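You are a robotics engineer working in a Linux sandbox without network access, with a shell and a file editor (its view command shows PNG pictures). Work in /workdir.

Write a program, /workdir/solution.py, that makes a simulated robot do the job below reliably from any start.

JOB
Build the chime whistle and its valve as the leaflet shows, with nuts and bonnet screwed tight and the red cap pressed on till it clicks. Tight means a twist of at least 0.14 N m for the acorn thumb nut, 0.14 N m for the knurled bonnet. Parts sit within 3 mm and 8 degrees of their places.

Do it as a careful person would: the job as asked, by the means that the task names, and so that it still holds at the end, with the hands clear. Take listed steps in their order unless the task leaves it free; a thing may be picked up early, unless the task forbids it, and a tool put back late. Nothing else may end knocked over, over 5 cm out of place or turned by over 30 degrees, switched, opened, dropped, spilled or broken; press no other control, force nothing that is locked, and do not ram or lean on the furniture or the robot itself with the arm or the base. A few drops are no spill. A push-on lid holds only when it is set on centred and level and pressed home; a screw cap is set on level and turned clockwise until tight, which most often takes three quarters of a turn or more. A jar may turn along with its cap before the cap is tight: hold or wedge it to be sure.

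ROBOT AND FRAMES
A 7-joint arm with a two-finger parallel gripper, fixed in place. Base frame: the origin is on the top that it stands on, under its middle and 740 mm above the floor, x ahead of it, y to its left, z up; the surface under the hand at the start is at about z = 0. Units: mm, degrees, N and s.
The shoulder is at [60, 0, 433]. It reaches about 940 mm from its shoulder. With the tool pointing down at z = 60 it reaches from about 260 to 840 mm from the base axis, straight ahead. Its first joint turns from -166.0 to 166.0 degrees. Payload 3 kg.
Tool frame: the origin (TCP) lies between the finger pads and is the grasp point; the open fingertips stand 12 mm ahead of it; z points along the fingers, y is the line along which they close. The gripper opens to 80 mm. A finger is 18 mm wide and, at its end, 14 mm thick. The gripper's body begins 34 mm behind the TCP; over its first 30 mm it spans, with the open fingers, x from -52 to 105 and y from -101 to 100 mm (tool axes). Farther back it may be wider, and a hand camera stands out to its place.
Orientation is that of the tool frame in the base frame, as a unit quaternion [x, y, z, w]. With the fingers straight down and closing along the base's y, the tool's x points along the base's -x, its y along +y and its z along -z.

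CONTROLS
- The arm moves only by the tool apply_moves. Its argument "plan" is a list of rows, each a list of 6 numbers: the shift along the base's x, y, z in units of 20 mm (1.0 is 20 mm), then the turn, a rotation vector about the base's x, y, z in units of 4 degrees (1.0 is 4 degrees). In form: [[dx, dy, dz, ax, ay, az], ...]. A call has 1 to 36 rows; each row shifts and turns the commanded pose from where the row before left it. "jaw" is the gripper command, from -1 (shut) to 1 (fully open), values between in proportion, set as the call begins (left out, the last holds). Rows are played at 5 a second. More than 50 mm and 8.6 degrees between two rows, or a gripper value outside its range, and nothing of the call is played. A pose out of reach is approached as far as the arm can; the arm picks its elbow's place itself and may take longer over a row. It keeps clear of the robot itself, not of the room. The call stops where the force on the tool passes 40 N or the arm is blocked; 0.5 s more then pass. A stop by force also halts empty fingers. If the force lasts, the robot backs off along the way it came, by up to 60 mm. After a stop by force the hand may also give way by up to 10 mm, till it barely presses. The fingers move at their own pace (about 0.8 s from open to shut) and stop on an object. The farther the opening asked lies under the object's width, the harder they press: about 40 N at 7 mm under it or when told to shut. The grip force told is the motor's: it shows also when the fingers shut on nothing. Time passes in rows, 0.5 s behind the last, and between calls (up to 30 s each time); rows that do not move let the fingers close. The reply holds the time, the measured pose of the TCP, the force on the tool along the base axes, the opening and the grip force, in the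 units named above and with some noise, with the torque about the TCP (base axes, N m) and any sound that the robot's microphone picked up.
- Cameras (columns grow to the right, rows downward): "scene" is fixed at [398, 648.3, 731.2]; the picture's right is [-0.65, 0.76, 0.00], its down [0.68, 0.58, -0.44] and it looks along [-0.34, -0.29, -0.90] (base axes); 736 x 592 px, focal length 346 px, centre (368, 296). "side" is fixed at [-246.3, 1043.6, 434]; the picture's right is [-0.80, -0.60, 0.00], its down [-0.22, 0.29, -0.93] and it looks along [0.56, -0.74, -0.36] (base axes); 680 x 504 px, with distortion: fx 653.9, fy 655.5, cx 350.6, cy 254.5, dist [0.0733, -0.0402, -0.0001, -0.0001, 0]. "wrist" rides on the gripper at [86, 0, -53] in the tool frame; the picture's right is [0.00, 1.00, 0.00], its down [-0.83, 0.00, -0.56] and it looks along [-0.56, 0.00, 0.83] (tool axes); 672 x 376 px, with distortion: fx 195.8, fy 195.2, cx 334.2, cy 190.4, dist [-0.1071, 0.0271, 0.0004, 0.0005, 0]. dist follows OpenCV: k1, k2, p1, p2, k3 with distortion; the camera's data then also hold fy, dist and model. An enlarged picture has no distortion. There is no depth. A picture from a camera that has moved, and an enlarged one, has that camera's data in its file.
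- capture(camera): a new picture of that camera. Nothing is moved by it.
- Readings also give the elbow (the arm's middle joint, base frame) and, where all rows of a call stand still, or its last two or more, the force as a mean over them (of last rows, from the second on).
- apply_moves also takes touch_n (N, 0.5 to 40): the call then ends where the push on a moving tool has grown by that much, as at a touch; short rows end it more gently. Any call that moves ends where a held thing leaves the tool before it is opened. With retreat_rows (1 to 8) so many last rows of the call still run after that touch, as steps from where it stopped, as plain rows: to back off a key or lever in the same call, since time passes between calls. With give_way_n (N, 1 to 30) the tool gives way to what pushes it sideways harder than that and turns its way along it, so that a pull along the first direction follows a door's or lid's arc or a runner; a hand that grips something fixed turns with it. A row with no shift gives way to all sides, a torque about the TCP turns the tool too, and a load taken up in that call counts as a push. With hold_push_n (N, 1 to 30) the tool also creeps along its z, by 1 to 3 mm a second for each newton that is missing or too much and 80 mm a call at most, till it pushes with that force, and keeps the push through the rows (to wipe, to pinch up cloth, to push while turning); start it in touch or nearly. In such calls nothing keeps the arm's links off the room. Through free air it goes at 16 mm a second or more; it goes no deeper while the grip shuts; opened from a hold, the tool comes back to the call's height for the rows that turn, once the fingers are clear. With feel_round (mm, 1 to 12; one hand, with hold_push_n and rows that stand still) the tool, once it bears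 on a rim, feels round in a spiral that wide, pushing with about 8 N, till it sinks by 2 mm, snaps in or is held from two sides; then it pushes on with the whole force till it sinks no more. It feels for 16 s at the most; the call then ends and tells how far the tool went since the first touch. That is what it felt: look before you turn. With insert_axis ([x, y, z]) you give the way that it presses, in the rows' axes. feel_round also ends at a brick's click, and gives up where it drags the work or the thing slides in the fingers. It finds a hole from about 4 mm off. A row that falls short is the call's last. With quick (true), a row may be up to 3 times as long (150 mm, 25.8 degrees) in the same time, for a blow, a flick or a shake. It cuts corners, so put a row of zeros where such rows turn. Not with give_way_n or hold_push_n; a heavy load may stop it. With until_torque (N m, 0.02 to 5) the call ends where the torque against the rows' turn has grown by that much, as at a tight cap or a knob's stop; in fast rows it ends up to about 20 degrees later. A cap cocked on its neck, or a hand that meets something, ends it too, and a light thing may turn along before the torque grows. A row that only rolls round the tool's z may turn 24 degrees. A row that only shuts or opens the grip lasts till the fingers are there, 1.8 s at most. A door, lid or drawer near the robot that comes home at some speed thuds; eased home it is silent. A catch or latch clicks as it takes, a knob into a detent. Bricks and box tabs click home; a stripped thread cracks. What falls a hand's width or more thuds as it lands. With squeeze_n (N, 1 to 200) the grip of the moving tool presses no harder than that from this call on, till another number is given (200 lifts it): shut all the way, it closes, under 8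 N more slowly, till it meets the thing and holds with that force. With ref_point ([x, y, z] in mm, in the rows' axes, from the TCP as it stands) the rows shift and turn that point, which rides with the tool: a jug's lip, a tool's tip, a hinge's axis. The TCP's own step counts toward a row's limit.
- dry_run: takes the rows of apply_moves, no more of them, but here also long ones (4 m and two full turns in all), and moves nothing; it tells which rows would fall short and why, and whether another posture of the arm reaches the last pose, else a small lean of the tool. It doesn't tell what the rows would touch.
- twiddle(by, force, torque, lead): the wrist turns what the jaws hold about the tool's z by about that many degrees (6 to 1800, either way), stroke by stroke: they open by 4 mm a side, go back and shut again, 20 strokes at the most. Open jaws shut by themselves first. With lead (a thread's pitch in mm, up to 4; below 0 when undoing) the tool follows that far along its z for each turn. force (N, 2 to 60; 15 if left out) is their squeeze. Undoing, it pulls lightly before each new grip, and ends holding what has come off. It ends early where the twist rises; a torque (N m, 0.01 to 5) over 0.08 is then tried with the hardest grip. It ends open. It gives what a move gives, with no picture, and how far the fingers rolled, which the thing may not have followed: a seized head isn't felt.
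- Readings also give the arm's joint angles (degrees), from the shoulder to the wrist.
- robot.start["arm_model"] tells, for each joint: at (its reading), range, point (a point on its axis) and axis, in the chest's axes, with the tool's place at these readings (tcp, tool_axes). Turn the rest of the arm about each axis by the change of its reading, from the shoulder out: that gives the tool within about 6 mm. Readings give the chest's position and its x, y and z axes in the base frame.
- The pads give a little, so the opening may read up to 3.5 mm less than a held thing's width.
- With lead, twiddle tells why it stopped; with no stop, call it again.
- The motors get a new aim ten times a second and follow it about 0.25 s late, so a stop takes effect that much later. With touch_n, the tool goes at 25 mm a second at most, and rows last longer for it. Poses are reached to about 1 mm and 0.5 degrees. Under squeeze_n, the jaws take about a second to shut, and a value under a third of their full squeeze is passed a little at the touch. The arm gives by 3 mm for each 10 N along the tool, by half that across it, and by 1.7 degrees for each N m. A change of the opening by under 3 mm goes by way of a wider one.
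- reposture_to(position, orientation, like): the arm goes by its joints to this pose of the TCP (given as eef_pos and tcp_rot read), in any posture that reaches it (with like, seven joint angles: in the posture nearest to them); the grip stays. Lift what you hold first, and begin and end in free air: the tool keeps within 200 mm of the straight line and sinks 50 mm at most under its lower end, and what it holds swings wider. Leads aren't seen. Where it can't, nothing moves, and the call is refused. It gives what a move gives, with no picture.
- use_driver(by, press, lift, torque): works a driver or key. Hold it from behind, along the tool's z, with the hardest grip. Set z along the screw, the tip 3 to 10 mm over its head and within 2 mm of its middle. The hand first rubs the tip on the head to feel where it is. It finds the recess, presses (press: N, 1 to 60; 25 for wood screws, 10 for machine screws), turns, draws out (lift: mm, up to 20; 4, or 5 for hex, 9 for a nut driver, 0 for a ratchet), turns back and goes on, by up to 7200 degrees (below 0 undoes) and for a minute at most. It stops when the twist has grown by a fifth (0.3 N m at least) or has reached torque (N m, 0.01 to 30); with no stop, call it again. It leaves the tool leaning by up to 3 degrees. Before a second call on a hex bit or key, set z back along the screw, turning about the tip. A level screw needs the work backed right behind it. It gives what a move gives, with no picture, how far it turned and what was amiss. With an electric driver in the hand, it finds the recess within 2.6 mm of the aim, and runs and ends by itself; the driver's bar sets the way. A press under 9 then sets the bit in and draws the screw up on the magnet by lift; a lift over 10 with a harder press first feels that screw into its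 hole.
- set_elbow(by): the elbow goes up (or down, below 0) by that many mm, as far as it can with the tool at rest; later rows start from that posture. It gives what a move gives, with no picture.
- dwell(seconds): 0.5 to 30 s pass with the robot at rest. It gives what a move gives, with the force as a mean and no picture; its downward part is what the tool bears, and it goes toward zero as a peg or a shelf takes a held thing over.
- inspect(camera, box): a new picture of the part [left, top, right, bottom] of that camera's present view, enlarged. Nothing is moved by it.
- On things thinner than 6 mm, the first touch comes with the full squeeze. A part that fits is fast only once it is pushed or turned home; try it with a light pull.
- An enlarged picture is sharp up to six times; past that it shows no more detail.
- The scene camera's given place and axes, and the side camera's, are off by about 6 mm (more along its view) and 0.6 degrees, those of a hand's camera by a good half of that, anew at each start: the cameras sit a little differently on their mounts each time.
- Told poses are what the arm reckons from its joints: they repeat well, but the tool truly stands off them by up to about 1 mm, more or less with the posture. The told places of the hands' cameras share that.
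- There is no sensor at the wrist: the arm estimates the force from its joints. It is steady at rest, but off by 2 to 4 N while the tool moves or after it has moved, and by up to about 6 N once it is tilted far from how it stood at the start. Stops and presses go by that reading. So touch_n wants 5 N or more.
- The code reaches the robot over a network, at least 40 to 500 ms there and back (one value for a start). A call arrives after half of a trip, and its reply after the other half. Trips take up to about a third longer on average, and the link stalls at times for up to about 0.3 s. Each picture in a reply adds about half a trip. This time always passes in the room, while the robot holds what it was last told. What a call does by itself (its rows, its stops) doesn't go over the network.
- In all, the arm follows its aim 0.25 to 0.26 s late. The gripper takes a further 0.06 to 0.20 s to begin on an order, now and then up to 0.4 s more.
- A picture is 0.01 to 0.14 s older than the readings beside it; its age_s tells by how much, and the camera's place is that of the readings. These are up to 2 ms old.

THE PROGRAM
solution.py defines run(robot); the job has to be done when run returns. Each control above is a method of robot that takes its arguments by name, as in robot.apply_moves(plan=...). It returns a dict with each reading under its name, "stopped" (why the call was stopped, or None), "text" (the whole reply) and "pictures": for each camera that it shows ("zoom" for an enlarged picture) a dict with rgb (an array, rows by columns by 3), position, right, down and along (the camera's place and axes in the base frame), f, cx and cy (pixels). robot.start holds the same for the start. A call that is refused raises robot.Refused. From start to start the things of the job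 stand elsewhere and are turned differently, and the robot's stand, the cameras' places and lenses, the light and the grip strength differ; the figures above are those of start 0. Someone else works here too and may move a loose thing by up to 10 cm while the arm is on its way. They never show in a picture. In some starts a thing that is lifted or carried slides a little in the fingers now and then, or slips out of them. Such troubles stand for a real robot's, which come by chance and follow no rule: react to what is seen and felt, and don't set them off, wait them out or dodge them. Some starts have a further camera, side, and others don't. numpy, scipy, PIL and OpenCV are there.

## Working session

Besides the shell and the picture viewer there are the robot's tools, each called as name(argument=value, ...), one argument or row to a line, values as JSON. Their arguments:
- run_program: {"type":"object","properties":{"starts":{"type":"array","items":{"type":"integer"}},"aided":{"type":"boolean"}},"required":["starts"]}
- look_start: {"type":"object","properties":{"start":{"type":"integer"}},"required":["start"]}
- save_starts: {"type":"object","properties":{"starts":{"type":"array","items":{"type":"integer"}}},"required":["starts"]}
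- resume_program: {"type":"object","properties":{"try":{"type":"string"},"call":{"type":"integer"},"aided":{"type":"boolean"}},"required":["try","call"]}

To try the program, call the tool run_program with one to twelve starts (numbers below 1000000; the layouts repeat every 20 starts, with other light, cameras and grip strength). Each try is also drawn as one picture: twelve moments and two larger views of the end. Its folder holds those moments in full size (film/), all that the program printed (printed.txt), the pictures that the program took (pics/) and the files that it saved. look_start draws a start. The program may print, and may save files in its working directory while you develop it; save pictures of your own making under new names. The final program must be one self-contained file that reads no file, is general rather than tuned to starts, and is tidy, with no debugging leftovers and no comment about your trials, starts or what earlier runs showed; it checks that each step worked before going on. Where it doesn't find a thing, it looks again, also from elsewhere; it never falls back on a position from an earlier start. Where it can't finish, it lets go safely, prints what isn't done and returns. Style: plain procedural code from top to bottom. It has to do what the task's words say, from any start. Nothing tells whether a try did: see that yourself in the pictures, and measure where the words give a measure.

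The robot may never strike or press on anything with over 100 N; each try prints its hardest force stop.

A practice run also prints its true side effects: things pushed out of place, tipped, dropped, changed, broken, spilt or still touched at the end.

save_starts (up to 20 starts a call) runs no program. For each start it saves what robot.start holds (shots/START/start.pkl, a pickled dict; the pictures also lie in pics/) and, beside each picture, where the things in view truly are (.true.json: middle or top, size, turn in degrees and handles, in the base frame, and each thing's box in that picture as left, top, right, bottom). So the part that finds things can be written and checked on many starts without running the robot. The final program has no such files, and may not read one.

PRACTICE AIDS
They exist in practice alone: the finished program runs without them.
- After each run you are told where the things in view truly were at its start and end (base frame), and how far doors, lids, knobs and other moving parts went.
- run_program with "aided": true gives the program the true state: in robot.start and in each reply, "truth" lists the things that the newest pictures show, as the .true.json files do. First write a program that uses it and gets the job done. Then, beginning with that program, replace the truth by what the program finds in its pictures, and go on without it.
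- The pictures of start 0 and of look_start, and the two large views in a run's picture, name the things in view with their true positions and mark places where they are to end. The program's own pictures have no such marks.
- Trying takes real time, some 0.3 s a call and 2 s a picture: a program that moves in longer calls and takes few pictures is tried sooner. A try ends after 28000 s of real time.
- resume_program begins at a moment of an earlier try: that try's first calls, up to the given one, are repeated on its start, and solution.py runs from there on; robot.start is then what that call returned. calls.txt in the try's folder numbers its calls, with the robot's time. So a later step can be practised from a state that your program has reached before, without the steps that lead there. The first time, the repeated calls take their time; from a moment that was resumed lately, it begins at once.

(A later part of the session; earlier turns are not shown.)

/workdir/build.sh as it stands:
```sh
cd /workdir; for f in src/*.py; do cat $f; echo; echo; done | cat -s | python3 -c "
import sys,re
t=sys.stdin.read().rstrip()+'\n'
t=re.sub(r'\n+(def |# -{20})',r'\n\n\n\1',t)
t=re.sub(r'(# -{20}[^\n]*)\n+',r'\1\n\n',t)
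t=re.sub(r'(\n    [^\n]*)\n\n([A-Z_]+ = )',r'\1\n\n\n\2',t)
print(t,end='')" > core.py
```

```bash
cd /workdir; cat src/60_plan.py src/90_run.py
```

```text
# ---------------------------------------------------------------- planning grasps

STANDING_LEANS = (0, 10, -12, 20, -20, 27, -27, 34, -33, 41, 48, 60)
UPTURNED_LEANS = (154, 157, 161, 168, 180, -136, -145)


def crowding(clearance):
    return 3 * np.exp(-clearance / 2.5)


def hold_of(name, lean, grip, aside, ahead):
    """A part in the tool frame, gripped at a height up its axis that lies aside and ahead mm off the TCP."""
    axis, pivot = tool_frame(0, lean)[2], np.array([aside, 0.0, ahead])
    return dict(name=name, axis=axis, foot=pivot - grip[0] * axis, width=grip[1], pivot=pivot)


def lean_of(hold):
    return np.degrees(np.arctan2(hold['axis'][0], -hold['axis'][2]))


def fits_hand(hold):
    boxes = hand_model(int(np.ceil(hold['width'])))[0]
    gaps = box_distance(surface(hold)[:, None], boxes[:, 0], boxes[:, 1]).min(0)
    return gaps[:2].min() > -0.4 and gaps[2:].min() > 1.5


def upright_frame(hold, azimuth):
    """The tool's orientation that makes a held part stand upright, the camera towards azimuth."""
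    R = tool_frame(azimuth, lean_of(hold))
    return spin(np.degrees(np.cross(R @ hold['axis'], UP))) @ R


def hidden_by_hand(view, hold, points):
    p, R, _ = view['tool']
    hidden = behind_hand(view, points)
    return hidden if hold is None else hidden | behind_part(SHAPES[hold['name']], p + R @ hold['foot'], R @ hold['axis'], points, view['p'])


def viewpoint(cell, room, hold, R, step):
    """A place near a step's seat from which the wrist camera sees it past the fingers and the held part."""
    tip = placed(cell['manifold'], step['over'])
    around = tip + corners((-7, -7, -min(10, step['bare'])), (7, 7, 0))
    forwards, above = unit(np.cross(UP, R[:, 1])), tip - R @ hold['foot']
    for up, back in ((22, 0), (22, 18), (38, 0), (25, 40), (50, 20), (30, 65), (60, 45), (25, -30), (50, -40), (80, 0), (90, 50), (90, -50)):
        p = above + up * UP - back * forwards
        view = dict(camera_at(cell, p, R), tool=(p, R, hold['width']))
        if in_picture(view, project(view, around), 25).all() and not hidden_by_hand(view, hold, around).any():
            load = p + surface(hold) @ R.T
            ray = tip + np.arange(25, 120, 6)[:, None] * unit(view['p'] - tip)
            if min(hand_clearance(room, p, R, 40), cdist(np.vstack([load[::3], ray]), room[1]).min(), block_distance(room, load).min()) > 8:
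                return [above + up * UP, p]
    return None


def plan_placing(cell, room, hold, step):
    """The best way to bring a held part down on its seat, or None."""
    opening = hold['width'] + 8
    tip = placed(cell['manifold'], step['over'])
    drops = np.arange(0, step['drop'] + 1, 2)
    stud = hold['foot'] + (step['over'][2] - step['home'] - np.add.outer(drops, np.arange(0, 60, 2)))[..., None] * hold['axis']
    palm = hand_model(int(np.ceil(opening)))[0][6:]
    drops = drops[box_distance(stud[:, :, None], palm[:, 0], palm[:, 1]).min((1, 2)) > 3][:6]
    ways = {}
    for k in range(24):
        azimuth = cell['manifold'][2] + 15 * k - 5
        R = upright_frame(hold, azimuth)
        home = tip * [1, 1, 0] + step['home'] * UP - R @ hold['foot']
        for drop in drops:
            if hand_clearance(room, home + drop * UP, R, opening) > (0.5 if drop == drops[-1] else 2.5):
                clearance = min(hand_clearance(room, home + (drop + up) * UP, R, opening) for up in (0, 15, 35, 60))
                found = clearance > 0.5 and posture_for(room, home + drop * UP, R, cell['joints'])
                if found:
                    cost = found[1] + crowding(clearance) + drop / 40 + tried_before(cell, home, R)
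                    ways[k] = dict(cost=cost, azimuth=azimuth, drop=drop, R=R, home=home, found=found)
                break
    if 'tight' in step:
        for k, way in ways.items():
            clockwise = next(n for n in range(1, 10) if n == 9 or (k - n) % 24 not in ways)
            way['cost'] += 0.3 * (9 - min(clockwise, (LIMITS[6, 1] - way['found'][0][6]) / 15))
    best = None
    for way in sorted(ways.values(), key=lambda way: way['cost']):
        if best and best['cost'] < way['cost'] + 0.5:
            break
        places = viewpoint(cell, room, hold, way['R'], step)
        found = places and posture_for(room, way['home'] + way['drop'] * UP, way['R'], cell['joints'], onward=places)
        high = found and raised(dict(cell, held=hold, opening=hold['width']), room, places[1], way['R'], found[0], 170)
        if high and (best is None or way['cost'] + found[1] - way['found'][1] < best['cost']):
            best = dict(way, cost=way['cost'] + found[1] - way['found'][1], view=places[1], high=high)
    return best


def tried_before(cell, p, R):
    """A cost for doing again what has not worked."""
    return sum(2.0 for q, S in cell['tried'] if np.linalg.norm(p - q) < 25 and np.trace(R.T @ S) > 2.75)


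def grasps(part, makeshift):
    """The ways to take hold of a part, the handiest first: cost, key, hold and the tool's orientation.
    Makeshift ones, from end to end, will do for moving it only."""
    name, shape, tilt = part['name'], SHAPES[part['name']], angle_between(part['axis'], UP)
    lying = turn(2, heading(part['axis'])) @ turn(1, tilt)
    leans = STANDING_LEANS if tilt < 8 else UPTURNED_LEANS if tilt > 160 else range(-128 if makeshift else -72, 130, 8)
    found = []
    for lean in leans:
        frames = lying @ tool_frame(np.arange(0, 360, 15), lean)
        slant, roll = np.degrees(np.arccos(-frames[:, 2, 2].clip(-1, 1))), np.degrees(np.arcsin(np.abs(frames[:, 2, 1]).clip(0, 1)))
        usable = (slant < 66) & (roll < 35)
        corner = [(5.5 * np.sign(lean * (tilt - abs(lean))), 8)] * int(45 < tilt < 135)
        for rank, grip in enumerate(shape['grips']):
            for aside, ahead in [(0, 0), (0, 3), (0, 6), (0, 8)] + corner:
                hold = hold_of(name, lean, grip, aside, ahead)
                if usable.any() and fits_hand(hold):
                    cost = abs(lean) / (25 if lean > 0 else 15) + (slant / 35) ** 2 + (roll / 18) ** 2 + 0.4 * rank + (ahead / 7) ** 2
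                    cost += abs(aside) / 4 + 0.15 * abs(lean - 154) * (tilt > 160 and lean > 0)
                    found += [(c, (lean, grip, aside, ahead), hold, R) for c, R in zip(cost[usable], frames[usable])]
    if makeshift and abs(tilt - 90) < 12 and shape['height'] < 62:
        for side in (90, -90):
            for R in lying @ turn(1, -90) @ tool_frame(side, np.array([0, 12, -12, 24, -24, 33, 42, 50])):
                for ahead in (0, 4, 8):
                    axis = part['axis'] @ R
                    hold = dict(name=name, axis=axis, foot=ahead * UP - axis * shape['height'] / 2, width=shape['height'], pivot=ahead * UP)
                    found += [(7 + 3 * R[2, 2] + (ahead / 7) ** 2 + 3 * (shape['kind'] == 'bell'), 'ends', hold, R)] * int(fits_hand(hold))
    return sorted(found, key=lambda grasp: grasp[0])


def plan_pick(cell, part, step, pegs=True):
    """The best grasp of a loose part, or None. With a step, the grasp also lets it be put on its seat."""
    room = room_of(cell, part, pegs)
    best, placings = None, {}
    for base, key, hold, R in grasps(part, step is None):
        if best and base > 0.4 * best['cost'] + 0.6 * best['base'] - 0.2:
            break
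        if key in placings and placings[key] is None:
            continue
        p = part['foot'] - R @ hold['foot']
        way = unit(UP - R[:, 2]) if R[2, 2] > -0.9 else UP
        for spare in (16, 8):
            clearance = hand_clearance(room, p, R, hold['width'] + spare)
            if clearance > 3:
                break
        cost = base + crowding(clearance) + (16 - spare) / 16 + tried_before(cell, p, R)
        if clearance < 0.6 or (best and cost > best['cost']):
            continue
        if min(hand_clearance(room, p + d * way, R, hold['width'] + spare) for d in (12, 30, HOVER)) < 0.6:
            continue
        high = posture_for(room, p, R, cell['joints'], onward=[p + HOVER * way])
        if not high:
            continue
        ray = np.linspace(middle(part), p + HOVER * way + R @ cell['mount'][0], 16)[2:]
        cost += high[1] + 2 * ramp(min(cdist(ray, room[1]).min(), block_distance(room, ray).min() + 6), 16, 4)
        way_out = not (best and cost > best['cost']) and freed(dict(cell, held=hold, opening=hold['width']), room, p + HOVER * way, R, high[0], 110)
        if not way_out:
            continue
        cost += 2 * (way_out[0] is None)
        if key not in placings:
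            placings[key] = plan_placing(cell, room, hold, step) if step else dict(cost=0)
        if placings[key] and (best is None or cost + placings[key]['cost'] < best['cost']):
            best = dict(cost=cost + placings[key]['cost'], base=base, hold=hold, key=key, p=p, R=R, way=way, opening=hold['width'] + spare, posture=high[0])
    return best or (plan_pick(cell, part, step, False) if pegs and ground_under(cell, middle(part)) > 0 else None)


def plan_setting_down(cell, tilt):
    """Where and how to put the held part down on free ground, its axis at tilt from upright; or None."""
    hold, room = cell['held'], room_of(cell)
    spots = MAP[::5, ::5][cv2.erode(cell['table'], disc(49))[::5, ::5] > 0]
    spots = np.array([np.append(spot, ground_under(cell, np.append(spot, 0))) for spot in spots[np.abs(np.linalg.norm(spots - SHOULDER[:2], axis=1) - 470) < 170]])
    free = np.minimum(cdist(spots[:, :2], room[1][::3, :2]).min(1), block_distance(room, spots + 70 * UP) + 60 * (block_distance(room, spots + 70 * UP) > 58))
    for board in cell['boards']:
        free = np.minimum(free, 2 * np.abs(box_distance(relative(board, spots)[:, :2], *BOARD[:, :2])))
    tool_tilt = min(((lean_of(hold) + side * tilt + 180) % 360 - 180 for side in (1, -1)), key=lambda angle: abs(angle - 12))
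    tool_tilt *= abs(hold['axis'][1]) < 0.7
    ways = []
    for spot in spots[np.argsort(np.linalg.norm(spots - cell['p'], axis=1) / 8 - np.minimum(free, 110))[:12]]:
        for azimuth in range(0, 360, 30):
            R = tool_frame(azimuth, tool_tilt)
            p = resting(hold['name'], spot, R @ hold['axis'], spot[2])['foot'] - R @ hold['foot']
            fall = next((up for up in range(0, 30, 2) if hand_clearance(room, p + up * UP, R, hold['width'] + 10) > 0.6), None)
            high = fall is not None and posture_for(room, p + fall * UP, R, cell['joints'], onward=[p + (fall + HOVER) * UP])
            if high:
                ways.append(dict(cost=high[1] + fall / 2 + tried_before(cell, p, R), p=p + fall * UP, R=R, posture=high[0], spot=spot))
        if len(ways) > 5:
            break
    return min(ways, key=lambda way: way['cost'], default=None)


def swung(p, R, centre, angle):
    """A tool pose turned clockwise about the vertical line through a centre."""
    return centre + turn(2, -angle) @ (p - centre), turn(2, -angle) @ R


def turning_room(room, p, R, centre, opening, posture, way):
    """How far the hand can turn about a vertical line, clockwise (way 1) or back (-1), and its posture then."""
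    for angle in range(5, 330, 5):
        q, S = swung(p, R, centre, way * angle)
        after = posture + np.eye(7)[6] * 5 * way if R[2, 2] < -0.9995 else posture_after(room, posture, q, S)
        if after is None or not LIMITS[6, 0] + 6 < after[6] < LIMITS[6, 1] - 6 or hand_clearance(room, q, S, opening) < 2:
            break
        posture = after
    return angle - 5, posture


def plan_strokes(cell, step):
    """The hand's pose at the start of the longest screwing stroke that there is room for, or None."""
    room, opening, best = room_of(cell), SHAPES[step['name']]['grips'][0][1] + 7, None
    for tilt in (0, -8, -13, -18, 15, 30):
        for height in step['grip']:
            centre = placed(cell['manifold'], step['over'] * [1, 1, 0] + (step['tight'] + height) * UP)
            for azimuth in (heading(centre - SHOULDER) + 180, cell['manifold'][2], cell['manifold'][2] + 180):
                R = tool_frame(azimuth, tilt)
                p = centre - 6 * UP - 6 * R[:, 2]
                high = hand_clearance(room, p, R, opening) > 2 and posture_for(room, p, R, cell['joints'], onward=[p + 50 * UP])
                low = posture_after(room, high[0], p, R) if high else None
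                if low is None:
                    continue
                (ahead, _), (back, posture) = (turning_room(room, p, R, centre, opening, low, way) for way in (1, -1))
                p, R = swung(p, R, centre, -back)
                worth = (ahead + back) * (1 - abs(tilt) / 80) * (1 - (height - step['grip'][0]) / 50) / (1 + tried_before(cell, p, R) / 10)
                posture = posture_after(room, posture, p + 50 * UP, R)
                if posture is not None and (best is None or worth > best['worth']):
                    best = dict(worth=worth, span=ahead + back, pose=(p, R), centre=centre, posture=posture, opening=opening)
                if best and best['worth'] > 240:
                    return best
        if best and best['span'] > 90:
            break
    return best
# ---------------------------------------------------------------- the job

def recover(cell, step):
    """Gets the hand clear after a setback, and finds a part that has gone astray."""
    if cell['held'] is None and 1.5 < cell['opening'] < 45 and cell['gripping']:
        set_jaws(cell, cell['opening'] + 7, squeeze_n=200)
    if lowest(cell, cell['p'], cell['R']) < 160:
        rise(cell, 170)
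    hold = cell['held']
    if hold is not None and (hold.get('unsure') or hold['name'] != step['name']):
        hold['unsure'] = True
        set_down(cell, 0 if abs(lean_of(hold)) < 35 else SHAPES[hold['name']]['rest'])
    if cell['lost'] is not None:
        (name, spot), cell['lost'] = cell['lost'], None
        set_jaws(cell, 80)
        at_seat = name == step['name'] and np.linalg.norm((spot - placed(cell['manifold'], step['over']))[:2]) < 25
        if at_seat and stand_over(cell, placed(cell['manifold'], step['over']), 260):
            track_manifold(cell)
            if any(seated(cell, step, step[height]) for height in ('home', 'tight') if height in step):
                return enter_built(cell, step, step['home'])
        look_for(cell, name, spot)


def carry_out(cell, step):
    """Does one step of the leaflet, trying again after a setback."""
    cell['tried'], cell['clicked'] = [], False
    for attempt in range(20):
        try:
            if attempt:
                recover(cell, step)
            if not any(part['step'] == step['title'] for part in cell['built']):
                if cell['held'] is None:
                    fetch(cell, step)
                if cell['held'] is None:
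                    continue
                put_on(cell, step)
            if 'tight' in step:
                tighten(cell, step)
            if step['name'] == 'cap' and not cell['clicked']:
                press_home(cell, step)
            return
        except Trouble as trouble:
            print(f"{step['title']}: {trouble}")
    raise Trouble(f"the {step['title']} could not be fitted")


def stand_clear(cell):
    """Puts down whatever is still held and leaves the hand open, well above the work."""
    for _ in range(3):
        try:
            if cell['held'] is None and cell['gripping']:
                set_jaws(cell, cell['opening'] + 7, squeeze_n=200)
            rise(cell, 200)
            if cell['held'] is not None:
                cell['held']['unsure'] = True
                set_down(cell, 0 if abs(lean_of(cell['held'])) < 35 else SHAPES[cell['held']['name']]['rest'])
            return set_jaws(cell, 80)
        except Trouble as trouble:
            print(f'While standing clear: {trouble}')


def new_cell(robot):
    """All that the program knows about the robot and its surroundings."""
    cell = dict(robot=robot, error=np.zeros(6), manifold=None, wall=None, leaflet=None, boards=[],
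                loose=[], built=[], held=None, lost=None, looks=[], tried=[], clicked=False)
    note(cell, robot.start)
    view = cell['lens'] = as_view(robot.start['pictures']['wrist'])
    cell['mount'] = (view['told_p'] - cell['p']) @ cell['R'], view['told_R'] @ cell['R']
    return cell


def run(robot):
    cell, steps = new_cell(robot), list(STEPS)
    try:
        views = survey_furniture(cell)
        search(cell, list(SHAPES), specks(cell, views), 10)
        while steps:
            carry_out(cell, steps[0])
            print(f"{steps.pop(0)['title']}: done")
    except Trouble as trouble:
        print(f"Stopping: {trouble}. Not done: {', '.join(step['title'] for step in steps)}.")
    stand_clear(cell)
```

```bash
cd /workdir; cat src/65_take.py src/70_fit.py
```

```text
# ---------------------------------------------------------------- taking a part

def rise(cell, height=120):
    """Lifts the hand straight up, slowly at first, until nothing of it hangs below height or the arm gets cramped."""
    p, R = cell['aim']
    slide(cell, p + 20 * UP, R, speed=50, rest=0)
    ups = np.arange(max(height - lowest(cell, p, R), 25), 24, -15)
    slide(cell, p + next((up for up in ups if track(cell['joints'], p + up * UP, R) is not None), 25) * UP, rest=2)


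def look_for(cell, name, spot):
    """Searches for a part that is not where it was: first round a spot, then all over the table."""
    away = np.linalg.norm(MAP - spot[:2], axis=2)
    search(cell, [name], np.exp(-(away / 120) ** 2) + 0.15 * np.exp(-away / 250), 4)
    if missing(cell, [name]) and not any(part['name'] == name and part['merit'] > SURE - 0.15 for part in cell['loose']):
        rise(cell, 250)
        search(cell, [name], specks(cell, look_around(cell, (-70, 0, 70), 350)) + 0.1 * np.exp(-away / 250), 9)


def confirm(cell, part):
    """Looks closely at a loose part. Gives it as it is seen now, or None if it is not there."""
    cell['loose'] = [other for other in cell['loose'] if other is not part]
    flat = explain(cell, look_at(cell, surface(part), 20))
    fits = [settle(cell, flat, part['name'], part['axis'], middle(part) * [1, 1, 0], spans) for spans in ((3, 2) + FINE_SPANS[:5], FINE_SPANS[1:5])]
    expected = max(fits, key=lambda fit: fit['likeness'])
    if expected['likeness'] > SURE + 0.15 and expected['seen'] > 0.15:
        found = [dict(expected, merit=expected['likeness'])]
    else:
        found = [new for new in parts_in(cell, flat) if new['seen'] > 0.6]
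        found += [dict(expected, merit=expected['likeness'] - 0.05)] * (int(expected['likeness'] > SURE - 0.1 and expected['seen'] > 0.15))
    for new in found:
        merge(cell, new)
    same = [new for new in cell['loose'] if any(new is other for other in found) and new['name'] == part['name'] and new['merit'] > SURE - 0.15]
    return min(same, key=lambda new: np.linalg.norm(middle(new) - middle(part)), default=None)


def approach(cell, part, step):
    """Brings the hand over a part and checks that it is as expected. Gives the part and its grasp."""
    for _ in range(4):
        plan = plan_pick(cell, part, step)
        if plan is None:
            return part, None
        cell['tried'].append((plan['p'], plan['R']))
        try:
            travel(cell, plan['p'] + HOVER * plan['way'], plan['R'], plan['posture'], opening=plan['opening'])
        except NoWay:
            continue
        seen = confirm(cell, part)
        if seen is None:
            cell['lost'] = part['name'], middle(part)
            raise Trouble(f"the {part['name']} is not where it was")
        R = spin(np.degrees(np.cross(part['axis'], seen['axis']))) @ plan['R']
        p = seen['foot'] - R @ plan['hold']['foot']
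        alike = angle_between(part['axis'], seen['axis']) < 9 and np.linalg.norm(p - plan['p']) < 9
        if alike and hand_clearance(room_of(cell, seen, False), p, R, plan['opening']) > 0:
            return seen, dict(plan, p=p, R=R)
        part = seen
        cell['tried'].pop()
    raise Trouble(f"the {part['name']} could not be approached")


def fit_held(view, hold, spans):
    """Fits the held part to a picture, in the tool frame."""
    p, R, _ = view['tool']
    part, support = fit_part([view], dict(hold, foot=p + R @ hold['foot'], axis=R @ hold['axis']), [2, 0.4, 2, 0.2, 2, 0.2], spans, R)
    return dict(hold, foot=(part['foot'] - p) @ R, axis=part['axis'] @ R, support=support)


def take(cell, part, plan):
    """Grips a part, notes how it looks in the fingers, and lifts it."""
    go(cell, plan['p'] + 16 * plan['way'], plan['R'], rest=0)
    slide(cell, plan['p'], speed=25, rest=2, touch_n=10)
    short = np.linalg.norm(cell['p'] - plan['p'])
    if short < 2.5:
        set_jaws(cell, 0)
    cell['loose'] = [other for other in cell['loose'] if other is not part]
    if short >= 2.5 or not -3.5 < cell['opening'] - plan['hold']['width'] < 1.5:
        set_jaws(cell, plan['opening'])
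        slide(cell, cell['p'] + 50 * plan['way'])
        cell['lost'] = part['name'], middle(part)
        raise Trouble(f"the {part['name']} was not gripped")
    hold = dict(plan['hold'], foot=(part['foot'] - cell['p']) @ cell['R'], axis=part['axis'] @ cell['R'], gap=cell['opening'])
    view = look_at(cell, surface(part), 9)
    hold['look'] = fit_held(view, hold, FINE_SPANS)
    # The camera tells a sideways offset well, and one across its line of sight only for a leaning part.
    offset = middle(hold['look']) - middle(hold)
    across = unit(np.cross([0, 1, 0], middle(hold) - cell['mount'][0]))
    if hold['look']['support'] > 0.4:
        hold['foot'] = hold['foot'] + offset * [0, 1, 0] + across * np.dot(across, offset) * (abs(np.dot(across, hold['axis'])) < 0.5)
    cell['held'] = hold
    go(cell, plan['p'] + HOVER * plan['way'], rest=0)


def check_hold(cell):
    """Looks whether the held part has slid in the fingers, and allows for it. Tells by how many mm."""
    hold = cell['held']
    before, view = hold['look'], look_at(cell, carried(cell, cell['p'], cell['R']), 9)
    now = fit_held(view, before, FINE_SPANS)
    if now['support'] < 0.8 * before['support']:
        p, R, _ = view['tool']
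        for pitch in (0, -12, 12, -28, 28):
            guess = dict(before, foot=hold['pivot'] + turn(1, pitch) @ (before['foot'] - hold['pivot']), axis=turn(1, pitch) @ before['axis'])
            shift = best_shift(view, *outline(SHAPES[hold['name']], p + R @ guess['foot'], R @ guess['axis'], view['p']), 8) @ R
            for way in (hold['axis'], np.cross([0, 1, 0], hold['axis'])):
                across = unit(np.cross([0, 1, 0], middle(hold) - cell['mount'][0]))
                slid = way * np.dot(shift, across) / np.copysign(max(abs(np.dot(way, across)), 0.4), np.dot(way, across))
                other = fit_held(view, dict(guess, foot=guess['foot'] + slid), (2.5, 2) + FINE_SPANS)
                now = other if other['support'] > now['support'] + 0.05 else now
    if now['support'] < 0.55 * before['support']:
        hold['unsure'] = True
        raise Trouble(f"the {hold['name']} has shifted in the fingers")
    slid = np.abs(surface(now) - surface(before)).max()
    if slid > 0.8:
        hold.update(foot=hold['foot'] + now['foot'] - before['foot'], axis=unit(hold['axis'] + now['axis'] - before['axis']), look=now)
    return slid


def let_go(cell, spare=8):
    hold, cell['held'] = cell['held'], None
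    set_jaws(cell, max(hold['width'], cell['opening']) + spare)


def set_down(cell, tilt):
    """Puts the held part down on free ground and finds out how it has come to rest."""
    name, plan = cell['held']['name'], plan_setting_down(cell, tilt)
    if plan is None:
        raise NoWay(f'no room to put the {name} down')
    cell['tried'].append((plan['p'], plan['R']))
    travel(cell, plan['p'] + HOVER * UP, plan['R'], plan['posture'], rest=0)
    go(cell, plan['p'] + 15 * UP, plan['R'], rest=0)
    slide(cell, plan['p'], speed=25, touch_n=8)
    let_go(cell, 10)
    rise(cell)
    cell['lost'] = name, plan['spot']


def lay_aside(cell, part):
    """Moves a part to free ground; one that stands on its head is laid on its side. Tells whether it could."""
    part, plan = approach(cell, part, None)
    if plan is not None:
        take(cell, part, plan)
        tilt = angle_between(part['axis'], UP)
        set_down(cell, 90 if tilt > 160 else tilt)
    return plan is not None


def hemmed_in(cell, part):
    """Whether a part close to the manifold would be out of the hand's reach by the time that its turn comes."""
    due = max(k for k, step in enumerate(STEPS) if step['name'] == part['name'])
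    if len(cell['built']) >= min(due, 9) or part['merit'] <= SURE or box_distance(relative(cell['manifold'], middle(part)), *BAR) > 220:
        return False
    if 'hemmed in' not in part:
        upright = part['axis'][2] > 0.99
        built = [dict(name=step['name'], axis=UP, foot=step['over'] * [1, 1, 0] + [0, side * upright, step['home']]) for step in STEPS[:due] for side in (-4, 4)]
        loose = [other for other in cell['loose'] if any(step['name'] == other['name'] for step in STEPS[due:])]
        part['hemmed in'] = plan_pick(dict(cell, built=built, loose=loose), part, None if upright else STEPS[due]) is None
    return part['hemmed in']


def fetch(cell, step):
    """Takes a step's part so that it can be put on, or else moves a part that is badly placed."""
    name = step['name']
    for part in cell['loose']:
        if hemmed_in(cell, part) and lay_aside(cell, part):
            return
    candidates = [part for part in cell['loose'] if part['name'] == name]
    if not candidates:
        cell['lost'] = name, placed(cell['manifold'], np.zeros(3))
        raise Trouble(f'the {name} is not in sight')
    candidates.sort(key=lambda part: min(part['merit'], SURE + 0.1) + 0.1 * part['axis'][2] - np.linalg.norm(part['foot'] - cell['p']) / 1e4)
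    for part in [other for other in candidates[::-1] if other['merit'] > SURE] or candidates[-1:]:
        part, plan = approach(cell, part, step)
        if plan is not None:
            return take(cell, part, plan)
    nearby = sorted(cell['loose'], key=lambda other: np.linalg.norm(middle(other) - middle(part)))
    if not any(lay_aside(cell, other) for other in nearby[:4] if np.linalg.norm(middle(other) - middle(part)) < 130):
        raise Trouble(f'the {name} cannot be taken')
# ---------------------------------------------------------------- putting a part on

def refit_manifold(cell, view, pose, spans):
    keep = lambda view, points: ~hidden_by_hand(view, cell['held'], points)
    values, support, _ = fit_manifold(cell, [view], pose, [4, 4, 2, 0.01] + [0.001] * 6, spans, keep)
    return values[:3], support


def track_manifold(cell):
    """Measures the manifold's place anew, and searches for it if it has gone. Tells by how many mm it has moved."""
    before = manifold_points(cell)
    pose, support = refit_manifold(cell, look_at(cell, before, 15), cell['manifold'], [3, 2, 1.5, 1, 0.7, 0.5, 0.4])
    for _ in range(4):
        if support > 0.5:
            cell['manifold'] = pose
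            return np.linalg.norm(manifold_points(cell) - before, axis=1).max()
        rise(cell, 200)
        if stand_over(cell, placed(cell['manifold'], 60 * UP), 400):
            found = find_manifold(cell, [photograph(cell)], near(cell['manifold'], 160), 0.4)
            view = look_at(cell, before, 110)
            starts = [cell['manifold']] + ([] if found is None else [found, found + [0, 0, 180]])
            pose, support = max((refit_manifold(cell, view, start, [10, 8, 6, 4, 3, 2, 1.5, 1, 0.7]) for start in starts), key=lambda fit: fit[1])
            before = before + 1000 * UP * (support > 0.5)
    raise Trouble('the manifold was not found again')


def find_tip(cell, shape, foot, low, high):
    """Where the axis of something upright on the manifold is, going by its edges between two heights."""
    foot = placed(cell['manifold'], foot)
    view = look_at(cell, foot * [1, 1, 0] + np.array([low * UP, high * UP]), shape['radius'] + 8)
    keep = lambda view, points: (points[:, 2] > low) & (points[:, 2] < high + 1) & ~hidden_by_hand(view, cell['held'], points)
    model = part_model(shape, lambda values: (foot + np.append(values, 0), UP), 0.5)
    fits = [fit_edges([view], model, np.zeros(2), [1.5, 1.5], FINE_SPANS, keep)]
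    if shape['colour'] == 'steel' and 'kind' in shape:
        fits += [fit_edges([view], model, 2 * way, [1.5, 1.5], FINE_SPANS[1:], keep) for way in CIRCLE[::3]]
    values, support, _ = max(fits, key=lambda fit: fit[1] - 0.01 * np.linalg.norm(fit[0]))
    return (foot + np.append(values, 0)) * [1, 1, 0], support


def bring(cell, step):
    """Carries the held part to its seat and measures both. Gives the plan, with the seat's place."""
    for _ in range(4):
        plan = plan_placing(cell, room_of(cell), cell['held'], step)
        if plan is None:
            cell['held']['unsure'] = True
            raise Trouble(f"the {step['name']} cannot be put on as it is held")
        cell['tried'].append((plan['home'], plan['R']))
        try:
            travel(cell, plan['high'][0], plan['R'], plan['high'][1])
        except NoWay:
            continue
        if track_manifold(cell) > 5:
            continue
        go(cell, plan['view'], plan['R'], rest=2)
        if check_hold(cell) > 4:
            continue
        plan['tip'], support = find_tip(cell, *step['onto'], step['over'][2] - step['bare'], step['over'][2])
        if support > 0.3:
            return plan
    raise Trouble(f"the seat of the {step['name']} could not be measured")


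def lower_onto(cell, step, plan):
    """Lowers the held part onto its seat; where it lands on the rim, lifts it and feels for the hole."""
    hold = cell['held']
    R = upright_frame(hold, plan['azimuth'])
    first, last = plan['tip'] - R @ hold['foot'], placed(cell['manifold'], step['over']) * [1, 1, 0] - R @ hold['foot']
    last = last if step['name'] in ('plunger', 'bonnet', 'cap') else first
    goal = step['home'] + plan['drop'] - (3 if step['drop'] == 0 and step['name'] != 'plunger' else 0)
    go(cell, first + max(step['over'][2] + 12, (cell['p'] - first)[2]) * UP, R, rest=0)
    offset, around = np.zeros(3), [size * np.append(way, 0) for size, ways in ((1.4, CIRCLE[:18:3]), (2.8, CIRCLE[::2])) for way in ways]
    for attempt in range(14):
        go(cell, first + offset + (step['entry'] + 4) * UP, R, speed=90, rest=2)
        before = cell['p'] - cell['aim'][0]
        reply = slide(cell, first + offset + max(goal, step['entry'] - 7) * UP, speed=25, rest=0, touch_n=step['push']) if last is not first else None
        if not (reply and reply['stopped']):
            slide(cell, last + offset + goal * UP, speed=25, touch_n=step['push'])
        if (cell['p'] - first)[2] < step['inside']:
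            return
        pushed = (cell['p'] - first - offset - before) * [1, 1, 0]
        offset = offset + 0.9 * unit(pushed) if np.linalg.norm(pushed) > 0.3 and attempt % 3 < 2 else around.pop(0)
    raise Trouble(f"the {step['name']} does not go on")


def seated(cell, step, height):
    """Looks whether a step's part sits on its seat, with its foot at about that height."""
    part = dict(name=step['name'], axis=UP, foot=placed(cell['manifold'], step['over'] * [1, 1, 0] + height * UP))
    others = [(SHAPES[other['name']], placed(cell['manifold'], other['foot'])) for other in cell['built'] if other['step'] != step['title']]
    others = [(shape, foot) for shape, foot in others + [(FITTINGS[3][0], placed(cell['manifold'], FITTINGS[3][1]))]
              if np.linalg.norm((foot - part['foot'])[:2]) > 5 or foot[2] + shape['height'] < height + SHAPES[part['name']]['height'] - 3]

    def keep(view, points):
        return ~np.any([behind_part(shape, foot, UP, points, view['p']) for shape, foot in others], 0)
    for attempt in range(3):
        if attempt == 0 or stand_over(cell, middle(part), 190):
            view = look_at(cell, surface(part), 12)
            fits = [fit_part([view], dict(part, foot=part['foot'] + up * UP), [0.8, 0.8, 1.5, 1, 1, 0.01], FINE_SPANS, keep=keep) for up in (0, 2.5, -2.5)]
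            found, support = max(fits, key=lambda fit: fit[1])
            if support > 0.5 * SHAPES[part['name']]['crisp'] and abs(found['foot'][2] - height) < 4:
                return True
    return False


def enter_built(cell, step, height):
    cell['built'] = [part for part in cell['built'] if part['step'] != step['title']]
    cell['built'].append(dict(step=step['title'], name=step['name'], axis=UP, foot=step['over'] * [1, 1, 0] + height * UP))


def put_on(cell, step):
    """Puts the held part on its seat, lets go and sees that it has stayed there."""
    plan, cell['clicked'] = bring(cell, step), False
    lower_onto(cell, step, plan)
    if 'tight' in step:
        start_thread(cell, step)
    spot = cell['p']
    let_go(cell)
    rise(cell, max(step['over'][2], step['home'] + SHAPES[step['name']]['height']) + 20)
    if not seated(cell, step, step['home']):
        cell['lost'] = step['name'], spot
        raise Trouble(f"the {step['name']} is not on its seat")
    enter_built(cell, step, step['home'])
```

```bash
cd /workdir; export OMP_NUM_THREADS=1; cat dev/tq.py; ls runs | tail -12; ls runs/023*/ | head -30; cat mk.sh dev/tail.py
```

```text
import sys;sys.path.insert(0,'/workdir/dev')
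from real import *
for run in sys.argv[1:]:
    R=records(run);line=[];tot=0;print(run);prev=None;last=-9
    for n,(c,a,r) in enumerate(R):
        if c=='apply_moves' and 'until_torque' in a:
            if n-last>4 and line: print('  ',' '.join(line),'| total',round(tot));line=[];tot=0
            last=n;P=np.array(a['plan']);want=-P[:,5].sum()*4
            Rr=Rotation.from_quat(r['tcp_rot']).as_matrix();t=want/2-spin_of(Rr@(turn(2,-want/2)@prev).T)[2];tot+=t
            if not line: line.append(f"[{n} z{r['eef_pos'][2]:.0f} tilt{np.degrees(np.arccos(-Rr[2,2])):.0f} span{want:.0f}]")
            line.append((f"{t:.0f}{'!' if r['stopped'] else ''}"+('H' if a['until_torque']>.3 else '')+f"({r['wrist_torque'][2]:.2f})"))
        if 'tcp_rot' in r: prev=Rotation.from_quat(r['tcp_rot']).as_matrix()
    print('  ',' '.join(line),'| total',round(tot))
020_start20
020_start21
020_start31
021_start20
022_start100
022_start101
022_start111
022_start113
023_start100
023_start101
023_start111
023_start113
runs/023_start100/:
calls.txt
film
film.png
pics
printed.txt
rec.pkl
solution.py
state_0_46.pkl
state_10_336.pkl
state_11_393.pkl
state_12_443.pkl
state_13_465.pkl
state_14_501.pkl
state_15_545.pkl
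state_1_93.pkl
state_2_115.pkl
state_3_137.pkl
state_4_160.pkl
state_5_185.pkl
state_6_210.pkl
state_7_235.pkl
state_8_259.pkl
state_9_281.pkl
trace.txt

runs/023_start101/:
calls.txt
film
film.png
# mk.sh [subset] [maxtrouble] [budget]: self-contained traced solution
cd /workdir; sh build.sh; (cat core.py dev/tail.py; echo "SUBSET,MAXTROUBLE,BUDGET=${1:-dict()},${2:-8},${3:-4200}") > solution.py; mkdir -p cores; cp core.py cores/core_$(ls runs | tail -1 | cut -c1-3)_next.py


# ---- practice tracing
import os, pickle, time
def pack(r):
    r=dict(r)
    if 'pictures' in r: r['pictures']={k:dict(v,rgb=cv2.imencode('.png',np.asarray(v['rgb']))[1]) for k,v in r['pictures'].items() if k in('wrist','zoom')}
    return r
class Rec:
    def __init__(s,robot,n=0):
        s.robot=robot;s.start=robot.start;s.Refused=robot.Refused;s.n=n;s.t=0;s.f=open('rec.pkl','wb');pickle.dump(('start',{},pack(robot.start)),s.f)
    def __getattr__(s,control):
        def call(**a):
            try: r=getattr(s.robot,control)(**a)
            except s.Refused as e: pickle.dump((control,a,str(e)),s.f);s.log('REFUSED',control,e);raise
            s.n+=1;s.t=r.get('time',s.t);pickle.dump((control,a,pack(r) if control in('capture','inspect') else {k:v for k,v in r.items() if k!='pictures'}),s.f);s.f.flush()
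            b={k:(round(v,2) if k=='jaw' else v if k!='plan' else f'{len(v)}x{(np.sum(v,0)*[20,20,20,4,4,4]).round(1)}') for k,v in a.items() if k not in('orientation','position','like','camera')}
            s.log(s.n,control[:7],*[f'{k}={v}' for k,v in b.items()],'->',*[f'{k[:3]}={r[k]}' for k in('time','eef_pos','force','wrist_torque','opening','joint angles') if k in r])
            rest=r.get('text','').split('chest axes')[-1].split('\n')[1:] if 'eef_pos' in r else []
            if rest: s.log('    TEXT',' | '.join(rest)[:300])
            return r
        return call
    def log(s,*a):
        with open('trace.txt','a') as f: _print(*a,file=f)
    def say(s,*a): print(f'[{s.n} {s.t:.0f}s]',*a);s.log('##',*a)
_run,_carry,_print=run,carry_out,print
def run(robot):
    global carry_out,print
    np.set_printoptions(precision=2,suppress=True,linewidth=200)
    robot=Rec(robot);robot.say=lambda *a:(_print(f'[{robot.n} {robot.t:.0f}s]',*a),robot.log('##',*a));t0=time.time();n=[0]
    ks=SUBSET.get(int(os.getcwd().split('start')[-1]) if 'start' in os.getcwd() else -1)
    def print(*a):
        if ': done' in a[0]: robot.log('##',*a);n[0]=0;return
        robot.say(*a);n[0]+=1
        if n[0]==MAXTROUBLE: raise Trouble('dev: too many tries')
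    def carry_out(cell,step):
        k=[s['title'] for s in STEPS].index(step['title'])
        if ks is not None and k not in ks: return
        if time.time()-t0>BUDGET: raise Trouble('dev: out of time')
        pickle.dump({k:v for k,v in cell.items() if k!='robot'},open(f'state_{k}_{robot.n}.pkl','wb'))
        _carry(cell,step)
    _run(robot)
    robot.say('end, real',round(time.time()-t0),'cpu',round(time.process_time()))
```

```bash
cd /workdir; export OMP_NUM_THREADS=1; cat dev/mock.py | head -230
```

```text
"""crude kinematic stand-in for the simulator: python3 dev/mock.py layout [seed] [trouble]"""
import sys,os;sys.path.insert(0,'/workdir/dev')
from dv import *
COL=dict(brass=(190,150,50),copper=(190,120,70),steel=(150,150,160),red=(170,45,50))
class Mock:
    class Refused(Exception): pass
    def __init__(s,lay,seed=0,trouble=0,lying=0):
        s.rng=rng=np.random.default_rng(seed);s.trouble=trouble;s.t=0;s.pics=0;s.calls=0
        st=shot(lay);T=truth(lay);m=[t for t in T if t['name']=='manifold'][0]
        s.w=w=dict(manifold=np.array([*m['centre'][:2],m['yaw']],float),loose=[],built=[],held=None,boards=[],wall=None,leaflet=None)
        w.update(pickle.load(open('/workdir/dev/furn.pkl','rb'))[lay])
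        for t in T:
            n='cap' if t['name']=='red cap' else t['name']
            if n in SHAPES: w['loose'].append(s.rest(n,t['centre'].astype(float),t['tilt']>5 or rng.random()<lying))
        for n in SHAPES:
            while sum(p['name']==n for p in w['loose'])<(3 if n=='nut' else 1): w['loose'].append(s.rest(n,s.free(),False,inv=(n=='cap' and lay==11)))
        s.q=np.array(st['joint angles']);s.p=np.array(st['eef_pos']);s.R=Rotation.from_quat(st['tcp_rot']).as_matrix();s.o=80.;s.force=0
        v=as_view(st['pictures']['wrist']);s.lens=v;s.mount=((v['told_p']-s.p)@s.R,v['told_R']@s.R);s.start=st;s.turned={};s.on=None;s.sound=''
    def free(s,c=None,r=250):
        room=room_of(s.w)
        while True:
            x=np.append((placed(s.w['manifold'],[0,0,0]) if c is None else c)[:2]+s.rng.uniform(-r,r,2),30);r+=.5
            if 300<np.hypot(*x[:2])<800 and block_distance(room,x[None]+20*UP)[0]>38 and cdist(x[None,:2],room[1][:,:2]).min()>45 and all(abs(box_distance(relative(b,x)[:2],*BOARD[:,:2]))>35 for b in s.w['boards']): return x
    def rest(s,n,c,lying,inv=False):
        room=room_of(s.w)
        for _ in range(40):
            p=resting(n,c,-UP if inv else pointing(s.rng.uniform(0,360),SHAPES[n]['rest']) if lying else UP,ground_under(s.w,c));P=surface(p)
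            if not lying or block_distance(room,P+.5*UP).min()>0 and cdist(P,room[1]).min()>4 and block_distance(room,P*[1,1,0]+UP*(3+ground_under(s.w,c))).min()>2.5: break
        return p
    def world(s):
        w=s.w;P=list(w['loose'])+[dict(p,foot=placed(w['manifold'],p['foot'])) for p in w['built']]
        if w['held']: P.append(dict(w['held'],foot=s.p+s.R@w['held']['foot'],axis=s.R@w['held']['axis']))
        return P
    def render(s,v,size):
        w=s.w;im=np.zeros((*size,3),'u1');im[:]=(110,140,110);v['rgb']=im
        def box(pose,b,c,R=np.eye(3)):
            paint(v,im,placed(pose,box_edges(*b,20)[0]@R.T),[int(x*.75) for x in c]);t=b.copy();t[0,2]=t[1,2]
            if R[2,2]==1: paint(v,im,placed(pose,box_edges(*t,20)[0]),c)
        paint(v,im,placed(w['wall'],box_edges(np.array([0,-1500,0.]),np.array([0,1500,1500.]),60)[0]),(120,120,125))
        for b in w['boards']: box(b,BOARD,(205,175,140))
        box(w['leaflet'],LEAFLET,(255,255,255),turn(1,LEAFLET_LEAN));box([0,0,0],STAND,(50,50,55))
        box(w['manifold'],PLATE,(70,68,80));box(w['manifold'],BAR,COL['brass'])
        th=[(sh,placed(w['manifold'],f),UP) for sh,f in FITTINGS]+[(SHAPES[p['name']],p['foot'],p['axis']) for p in s.world()]
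        def key(t):
            top=t[1]+t[2]*t[0]['height'];return -round(np.linalg.norm((t[1]-v['p'])[:2])/4)*1000+(t[1][2] if 'kind' in t[0] else 0)
        for sh,f,a in sorted(th,key=key):
            if not in_picture(v,project(v,f+a*sh['height']/2),-900): continue
            c=COL[sh['colour']]
            for k,ring in enumerate(sh['rings']): paint(v,im,f+ring@frame_about(a).T,c)
            hi=f+a*sh['height'];r=sh['profile'][sh['profile'][:,1]==sh['height'],0]
            if np.dot(v['p']-hi,a)>0:
                for rr,g in ((r.max(),1.25),(r.min(),.6)): paint(v,im,hi+np.column_stack([rr*CIRCLE,np.zeros(20)])@frame_about(a).T,[min(255,int(x*g)) for x in c])
            for u in project(v,outline(sh,f,a,v['p'],.3)[0]): cv2.circle(im,(int(u[0]),int(u[1])),0,[int(x*.6) for x in c],-1)
            if sh.get('kind') in('chamber','spindle','bell') and abs(relative(w['manifold'],f)[1])<.1:
                for sh2,f2 in FITTINGS[:3]:
                    if abs(relative(w['manifold'],f)[0]-f2[0])<1: paint(v,im,placed(w['manifold'],np.maximum(f2+sh2['rings'][0],[-999,-999,hi[2]])),COL['steel'])
        return im
    def picture(s,box):
        s.pics+=1;L=s.lens;v=dict(p=s.p+s.R@s.mount[0],R=s.mount[1]@s.R.T,f=L['f'],c=L['c'],dist=L['dist']);size=L['rgb'].shape[:2]
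        if box is not None:
            rays=sight(v,np.array([box[:2],box[2:],[box[0],box[3]],[box[2],box[1]]],float))@v['R'].T;e=rays[:,:2]/rays[:,2:];lo,hi=e.min(0),e.max(0)
            f=min(np.array([672,378])/(hi-lo));size=(378,672);v.update(f=np.array([f,f]),c=np.array([335.5,188.5])-f*(lo+hi)/2,dist=None)
        im=s.render(v,size)
        if os.environ.get('PICS'): cv2.imwrite(f'/tmp/m{s.pics:03d}.jpg',im[...,::-1])
        return dict(rgb=im,position=v['p'],right=v['R'][0],down=v['R'][1],along=v['R'][2],f=v['f'][0],fy=v['f'][1],cx=v['c'][0]+.5,cy=v['c'][1]+.5,dist=v['dist'])
    def capture(s,camera): return dict(pictures=dict(wrist=s.picture(None)))
    def inspect(s,camera,box): return dict(pictures=dict(zoom=s.picture(box)))
    def reply(s,stop=None):
        s.calls+=1;t,s.sound=s.sound,''
        return {'stopped':stop,'text':'','heard':t or None,'time':s.t,'eef_pos':s.p.round(1).tolist(),'tcp_rot':Rotation.from_matrix(s.R).as_quat().tolist(),'opening':s.o,'grasp_force':s.force,'joint angles':s.q.tolist(),'force':[0,0,0],'wrist_torque':[0,0,0]}
    def mishap(s):
        w=s.w
        if w['held'] and s.rng.random()<s.trouble*.05:
            h=w['held'];w['held']=None;s.o=0;k=SHAPES[h['name']]['kind']
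            w['loose'].append(s.rest(h['name'],s.free(s.p,80),s.rng.random()<.8,inv=k in('cap','chamber') and s.rng.random()<.4));print('   [drop]',h['name'],w['loose'][-1]['foot'],w['loose'][-1]['axis'])
        elif w['held'] and s.rng.random()<s.trouble*.05: w['held']['foot']=w['held']['foot']-2.5*w['held']['axis'];print('   [slide]')
    def reposture_to(s,position,orientation,like):
        s.t+=.9+np.abs(np.array(like)-s.q).max()/45;s.q=np.array(like);s.p=np.array(position);s.R=Rotation.from_quat(orientation).as_matrix();s.mishap()
        w=s.w
        if not w['held'] and w['loose'] and s.p[2]<200 and s.rng.random()<s.trouble*.05:
            k=np.argmin([np.linalg.norm(p['foot']-s.p) for p in w['loose']]);p=w['loose'].pop(k);x=s.free(p['foot'],70);w['loose'].append(resting(p['name'],x,p['axis'],ground_under(w,x)));print('   [moved]',p['name'])
        if w['held'] and s.rng.random()<s.trouble*.01: w['manifold']=w['manifold']+[-30*np.cos(np.radians(w['leaflet'][2])),-30*np.sin(np.radians(w['leaflet'][2])),8];print('   [manifold moved]')
        return s.reply()
    def seat(s,h):
        foot=relative(s.w['manifold'],s.p+s.R@h['foot'])
        for st in STEPS:
            if st['name']==h['name'] and np.linalg.norm((foot-st['over'])[:2])<4 and foot[2]<st['entry']+.1: return st,foot
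        return None,foot
    def jaw(s,o):
        w=s.w;s.t+=.25+abs(o-s.o)/100
        if w['held'] and o>s.o:
            h,w['held']=w['held'],None;st,foot=s.seat(h);a=s.R@h['axis']
            if st:
                print('   [seat]',st['title'],(foot-st['over'])[:2],round(foot[2]-st['home'],1),round(angle_between(a,UP),1),'lean',round(lean_of(h)),'turned',s.turned.get(st['title']))
                w['built'].append(dict(name=h['name'],step=st['title'],axis=UP,foot=st['over']*[1,1,0]+UP*st['home']))
            else:
                c=s.p+s.R@middle(h);t=angle_between(a,UP);w['loose'].append(resting(h['name'],c,UP if t<20 else -UP if t>125 else pointing(heading(a),SHAPES[h['name']]['rest']),ground_under(w,c)));print('   [down]',h['name'],c,round(t))
        if o<s.o and not w['held']:
            for p in s.world()[::-1]:
                P=(surface(p)-s.p)@s.R;P=P[(abs(P[:,0])<9)&(P[:,2]>-14)&(P[:,2]<12)]
                if len(P) and abs(P[:,1]).max()<s.o/2+.3:
                    ends=abs(p['axis']@s.R[:,1])>.9;sh=SHAPES[p['name']];wd=sh['height'] if ends else min((g[1] for g in sh['grips']),key=lambda g:abs(g-np.ptp(P[:,1])))
                    if o>wd: continue
                    s.o=wd-.5;s.force=25
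                    if 'step' in p: s.on=[b for b in w['built'] if b['step']==p['step']][0]
                    else:
                        w['loose']=[x for x in w['loose'] if x is not p];w['held']=dict(name=p['name'],foot=(p['foot']-s.p)@s.R,axis=p['axis']@s.R);h=w['held']
                        if ends: return
                        c=h['foot']-h['axis']*np.dot(h['foot'],h['axis']);a=unit(h['axis']*[1,0,1]);h['foot']=c*[1,0,1]+a*np.dot(h['foot'],h['axis']);h['axis']=a
                    return
        if not w['held']: s.o=o;s.force=25*(o==0);s.on=None
    def ik(s):
        q=s.q.copy()
        for it in range(40):
            P,F=forward(q+np.vstack([np.zeros(7),.01*np.eye(7)]));P,F=P[:,-1],F[:,-1]
            e=np.append(s.p-P[0],5*spin_of(s.R@F[0].T))
            if np.abs(e).max()<.3 and it>1: s.q=q;return True
            J=np.column_stack([P[1:]-P[0],5*Rotation.from_matrix(F[1:]@F[0].T).as_rotvec(degrees=True)]).T/.01
            free=np.ones(7)
            for _ in range(2):
                K=J*free;G=K.T@np.linalg.inv(K@K.T+.05*np.eye(6));dq=G@e+0
                free=free*((q+dq>LIMITS[:,0]-2)&(q+dq<LIMITS[:,1]+2))
            q=np.clip(q+dq*min(1,10/(1e-9+np.abs(dq).max())),LIMITS[:,0]-2,LIMITS[:,1]+2)
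        return False
    def apply_moves(s,plan,jaw=None,touch_n=None,until_torque=None,squeeze_n=None,quick=False):
        plan=np.array(plan);assert 1<=len(plan)<=36,len(plan);w=s.w;s.t+=.75
        if jaw is not None: assert -1<=jaw<=1;s.jaw((jaw+1)*40)
        if s.p[2]>130: s.mishap()
        for r in plan:
            d,a=r[:3]*20,r[3:]*4;roll=np.linalg.norm(d)<1.5 and np.linalg.norm(np.cross(a,s.R[:,2]))<.5
            assert np.linalg.norm(d)<=50*(1+2*quick) and np.linalg.norm(a)<=(24.01 if roll else 8.6*(1+2*quick)),r
            n=int(np.linalg.norm(d)/.5)+1 if touch_n else 1;s.t+=max(.2,np.linalg.norm(d)/25 if touch_n else 0)
            for _ in range(n):
                s.p=s.p+d/n;s.R=spin(a/n)@s.R
                if w['held']:
                    st,foot=s.seat(w['held'])
                    if st and a[2]: s.turned[st['title']]=s.turned.get(st['title'],0)-a[2]/n
                    if st and touch_n and d[2]<0 and (np.linalg.norm((foot-st['over'])[:2])>1.2 and foot[2]>st['entry']-1 or foot[2]<st['home']-.5): return s.reply('touch')
                elif touch_n and s.o==0 and s.p[2]<128.5: s.sound='snap';return s.reply('touch')
            t0=track(s.q,s.p,s.R)
            if t0 is not None: s.q=t0[-1]
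            else: print('   [LIMIT]',s.p,s.q.round())
            if not s.ik(): print('   [REACH]',s.p,s.q);s.p=s.p-d;s.R=spin(-a)@s.R;return s.reply('out of reach')
            c=hand_clearance(room_of(dict(w,built=[b for b in w['built'] if b is not s.on and b['name']!='cap']),pegs=False),s.p,s.R,s.o+1.5) if s.p[2]<190 else 9
            if c<-1.2: print('   [HIT]',round(c,1),s.p,s.o)
            if s.on:
                k=s.on['step'];s.turned[k]=s.turned.get(k,0)-a[2];st=[x for x in STEPS if x['title']==k][0];need=(st['home']-st['tight'])*360
                s.on['foot'][2]=max(st['tight'],st['home']-s.turned[k]/360)
                if s.turned[k]>need and until_torque and a[2]<0: return s.reply('torque')
        return s.reply()
if __name__=='__main__':
    a=[float(x) for x in sys.argv[1:]]+[0,0,0];m=Mock(int(a[0]),int(a[1]),a[2],a[3]);t=time.time()
    def pr(*x): print(f'{m.t:5.0f}s cpu{time.process_time():4.0f} p{m.pics}',*x,flush=True)
    tr=core.travel
    def travel_(cell,p,R,posture,**k):
        try: return tr(cell,p,R,posture,**k)
        except NoWay:
            room=room_of(cell);print('   [noway]',cell['p'].round(),cell['joints'].round(),p.round(),posture.round(),[(raised(cell,room,cell['p'],cell['R'],cell['joints'],h) is not None,raised(cell,room,p,R,posture,h) is not None) for h in (110,180,250,330)]);raise
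    core.travel=travel_
    core.print=pr;core.run(m)
    print('END',a[:4],len(m.w['built']),'sim',round(m.t),'cpu',round(time.process_time()),'pics',m.pics,'calls',m.calls,{k[-9:]:round(v) for k,v in m.turned.items() if v>90})
```

```bash
cd /workdir; export OMP_NUM_THREADS=1; python3 dev/tq.py 023_start100 023_start101 023_start111 2>&1 | cut -c1-700; cat runs/023_start101/printed.txt | tail -30
```

```text
023_start100
   [314 z120 tilt0 span300] 300(0.04) 301(0.11) 66!(0.13) 61(0.09) 301(0.01) 301(0.24) 301(0.13) 185!(0.09) 32!(0.39) 60H(0.11) | total 1908
   [371 z133 tilt0 span300] 300(0.09) 301(0.10) 27!(0.21) 60(0.22) 301(0.13) 301(0.14) 301(0.17) 12!(0.25) 21!(0.28) 60H(0.26) | total 1684
   [427 z147 tilt0 span300] 300(0.33) 301(0.06) 300(0.26) 301(0.17) 64!(0.25) 0!(0.26) 60H(0.16) | total 1327
   [537 z89 tilt8 span100] 59!(0.27) 13!(0.14) 60H(0.22) | total 132
023_start101
   [315 z120 tilt0 span300] 301(0.01) 301(0.09) 301(-0.06) 301(0.03) 300(0.00) 301(-0.13) 245!(0.04) 61(0.12) 128!(-0.01) 60(-0.03) 300(-0.03) 47!(0.03) 60(0.16) 206!(0.14) 60(-0.15) 300(0.01) 46!(0.08) 60(-0.10) 44!(-0.10) 60(0.04) 134!(-0.07) 22!(-0.05) | total 3639
   [396 z121 tilt0 span300] 51!(-0.20) 60(0.04) 30!(0.11) 22!(0.09) 60H(0.00) | total 224
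   [440 z133 tilt0 span300] 289!(0.07) 60(-0.14) 300(0.05) 300(-0.07) 301(-0.02) 301(-0.02) 301(0.06) 171!(0.22) 60(0.03) 152!(0.07) 60(0.08) 218!(0.03) 17!(0.01) 60H(-0.03) | total 2591
   [507 z148 tilt0 span300] 300(0.04) 301(0.04) 301(-0.04) 300(-0.03) 301(0.25) 301(-0.02) 301(0.01) 87!(0.02) 54!(-0.02) 6!(-0.02) 11!(-0.09) 60H(0.07) | total 2323
   [612 z90 tilt8 span100] 100(0.03) 100(0.06) 100(0.04) 100(0.00) 100(0.07) 100(0.03) 100(0.12) 100(-0.02) 101(0.07) 13!(0.15) 60(-0.07) 65!(0.15) 60(-0.14) 100(0.08) 100(-0.14) 71!(0.08) 2!(-0.04) 30!H(0.01) | total 1403
023_start111
   [364 z120 tilt0 span300] 301(0.07) 301(0.00) 301(0.04) 301(0.25) 301(0.13) 301(0.00) 239!(-0.02) 10!(-0.09) 60H(0.21) | total 2113
   [416 z133 tilt0 span300] 301(0.08) 301(0.09) 301(0.05) 301(0.11) 301(0.07) 301(0.23) 168!(0.00) 60(0.13) 17!(0.18) 23!(0.00) 15!H(-0.08) | total 2088
[370 576s] nut on the small bell: a move fell short (None)
[373 580s] nut on the small bell: a move fell short (None)
[379 587s] nut on the small bell: a move fell short (None)
[382 591s] nut on the small bell: a move fell short (None)
[385 594s] nut on the small bell: a move fell short (None)
[388 598s] nut on the small bell: a move fell short (None)
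[680 1160s] end, real 2888 cpu 128
```

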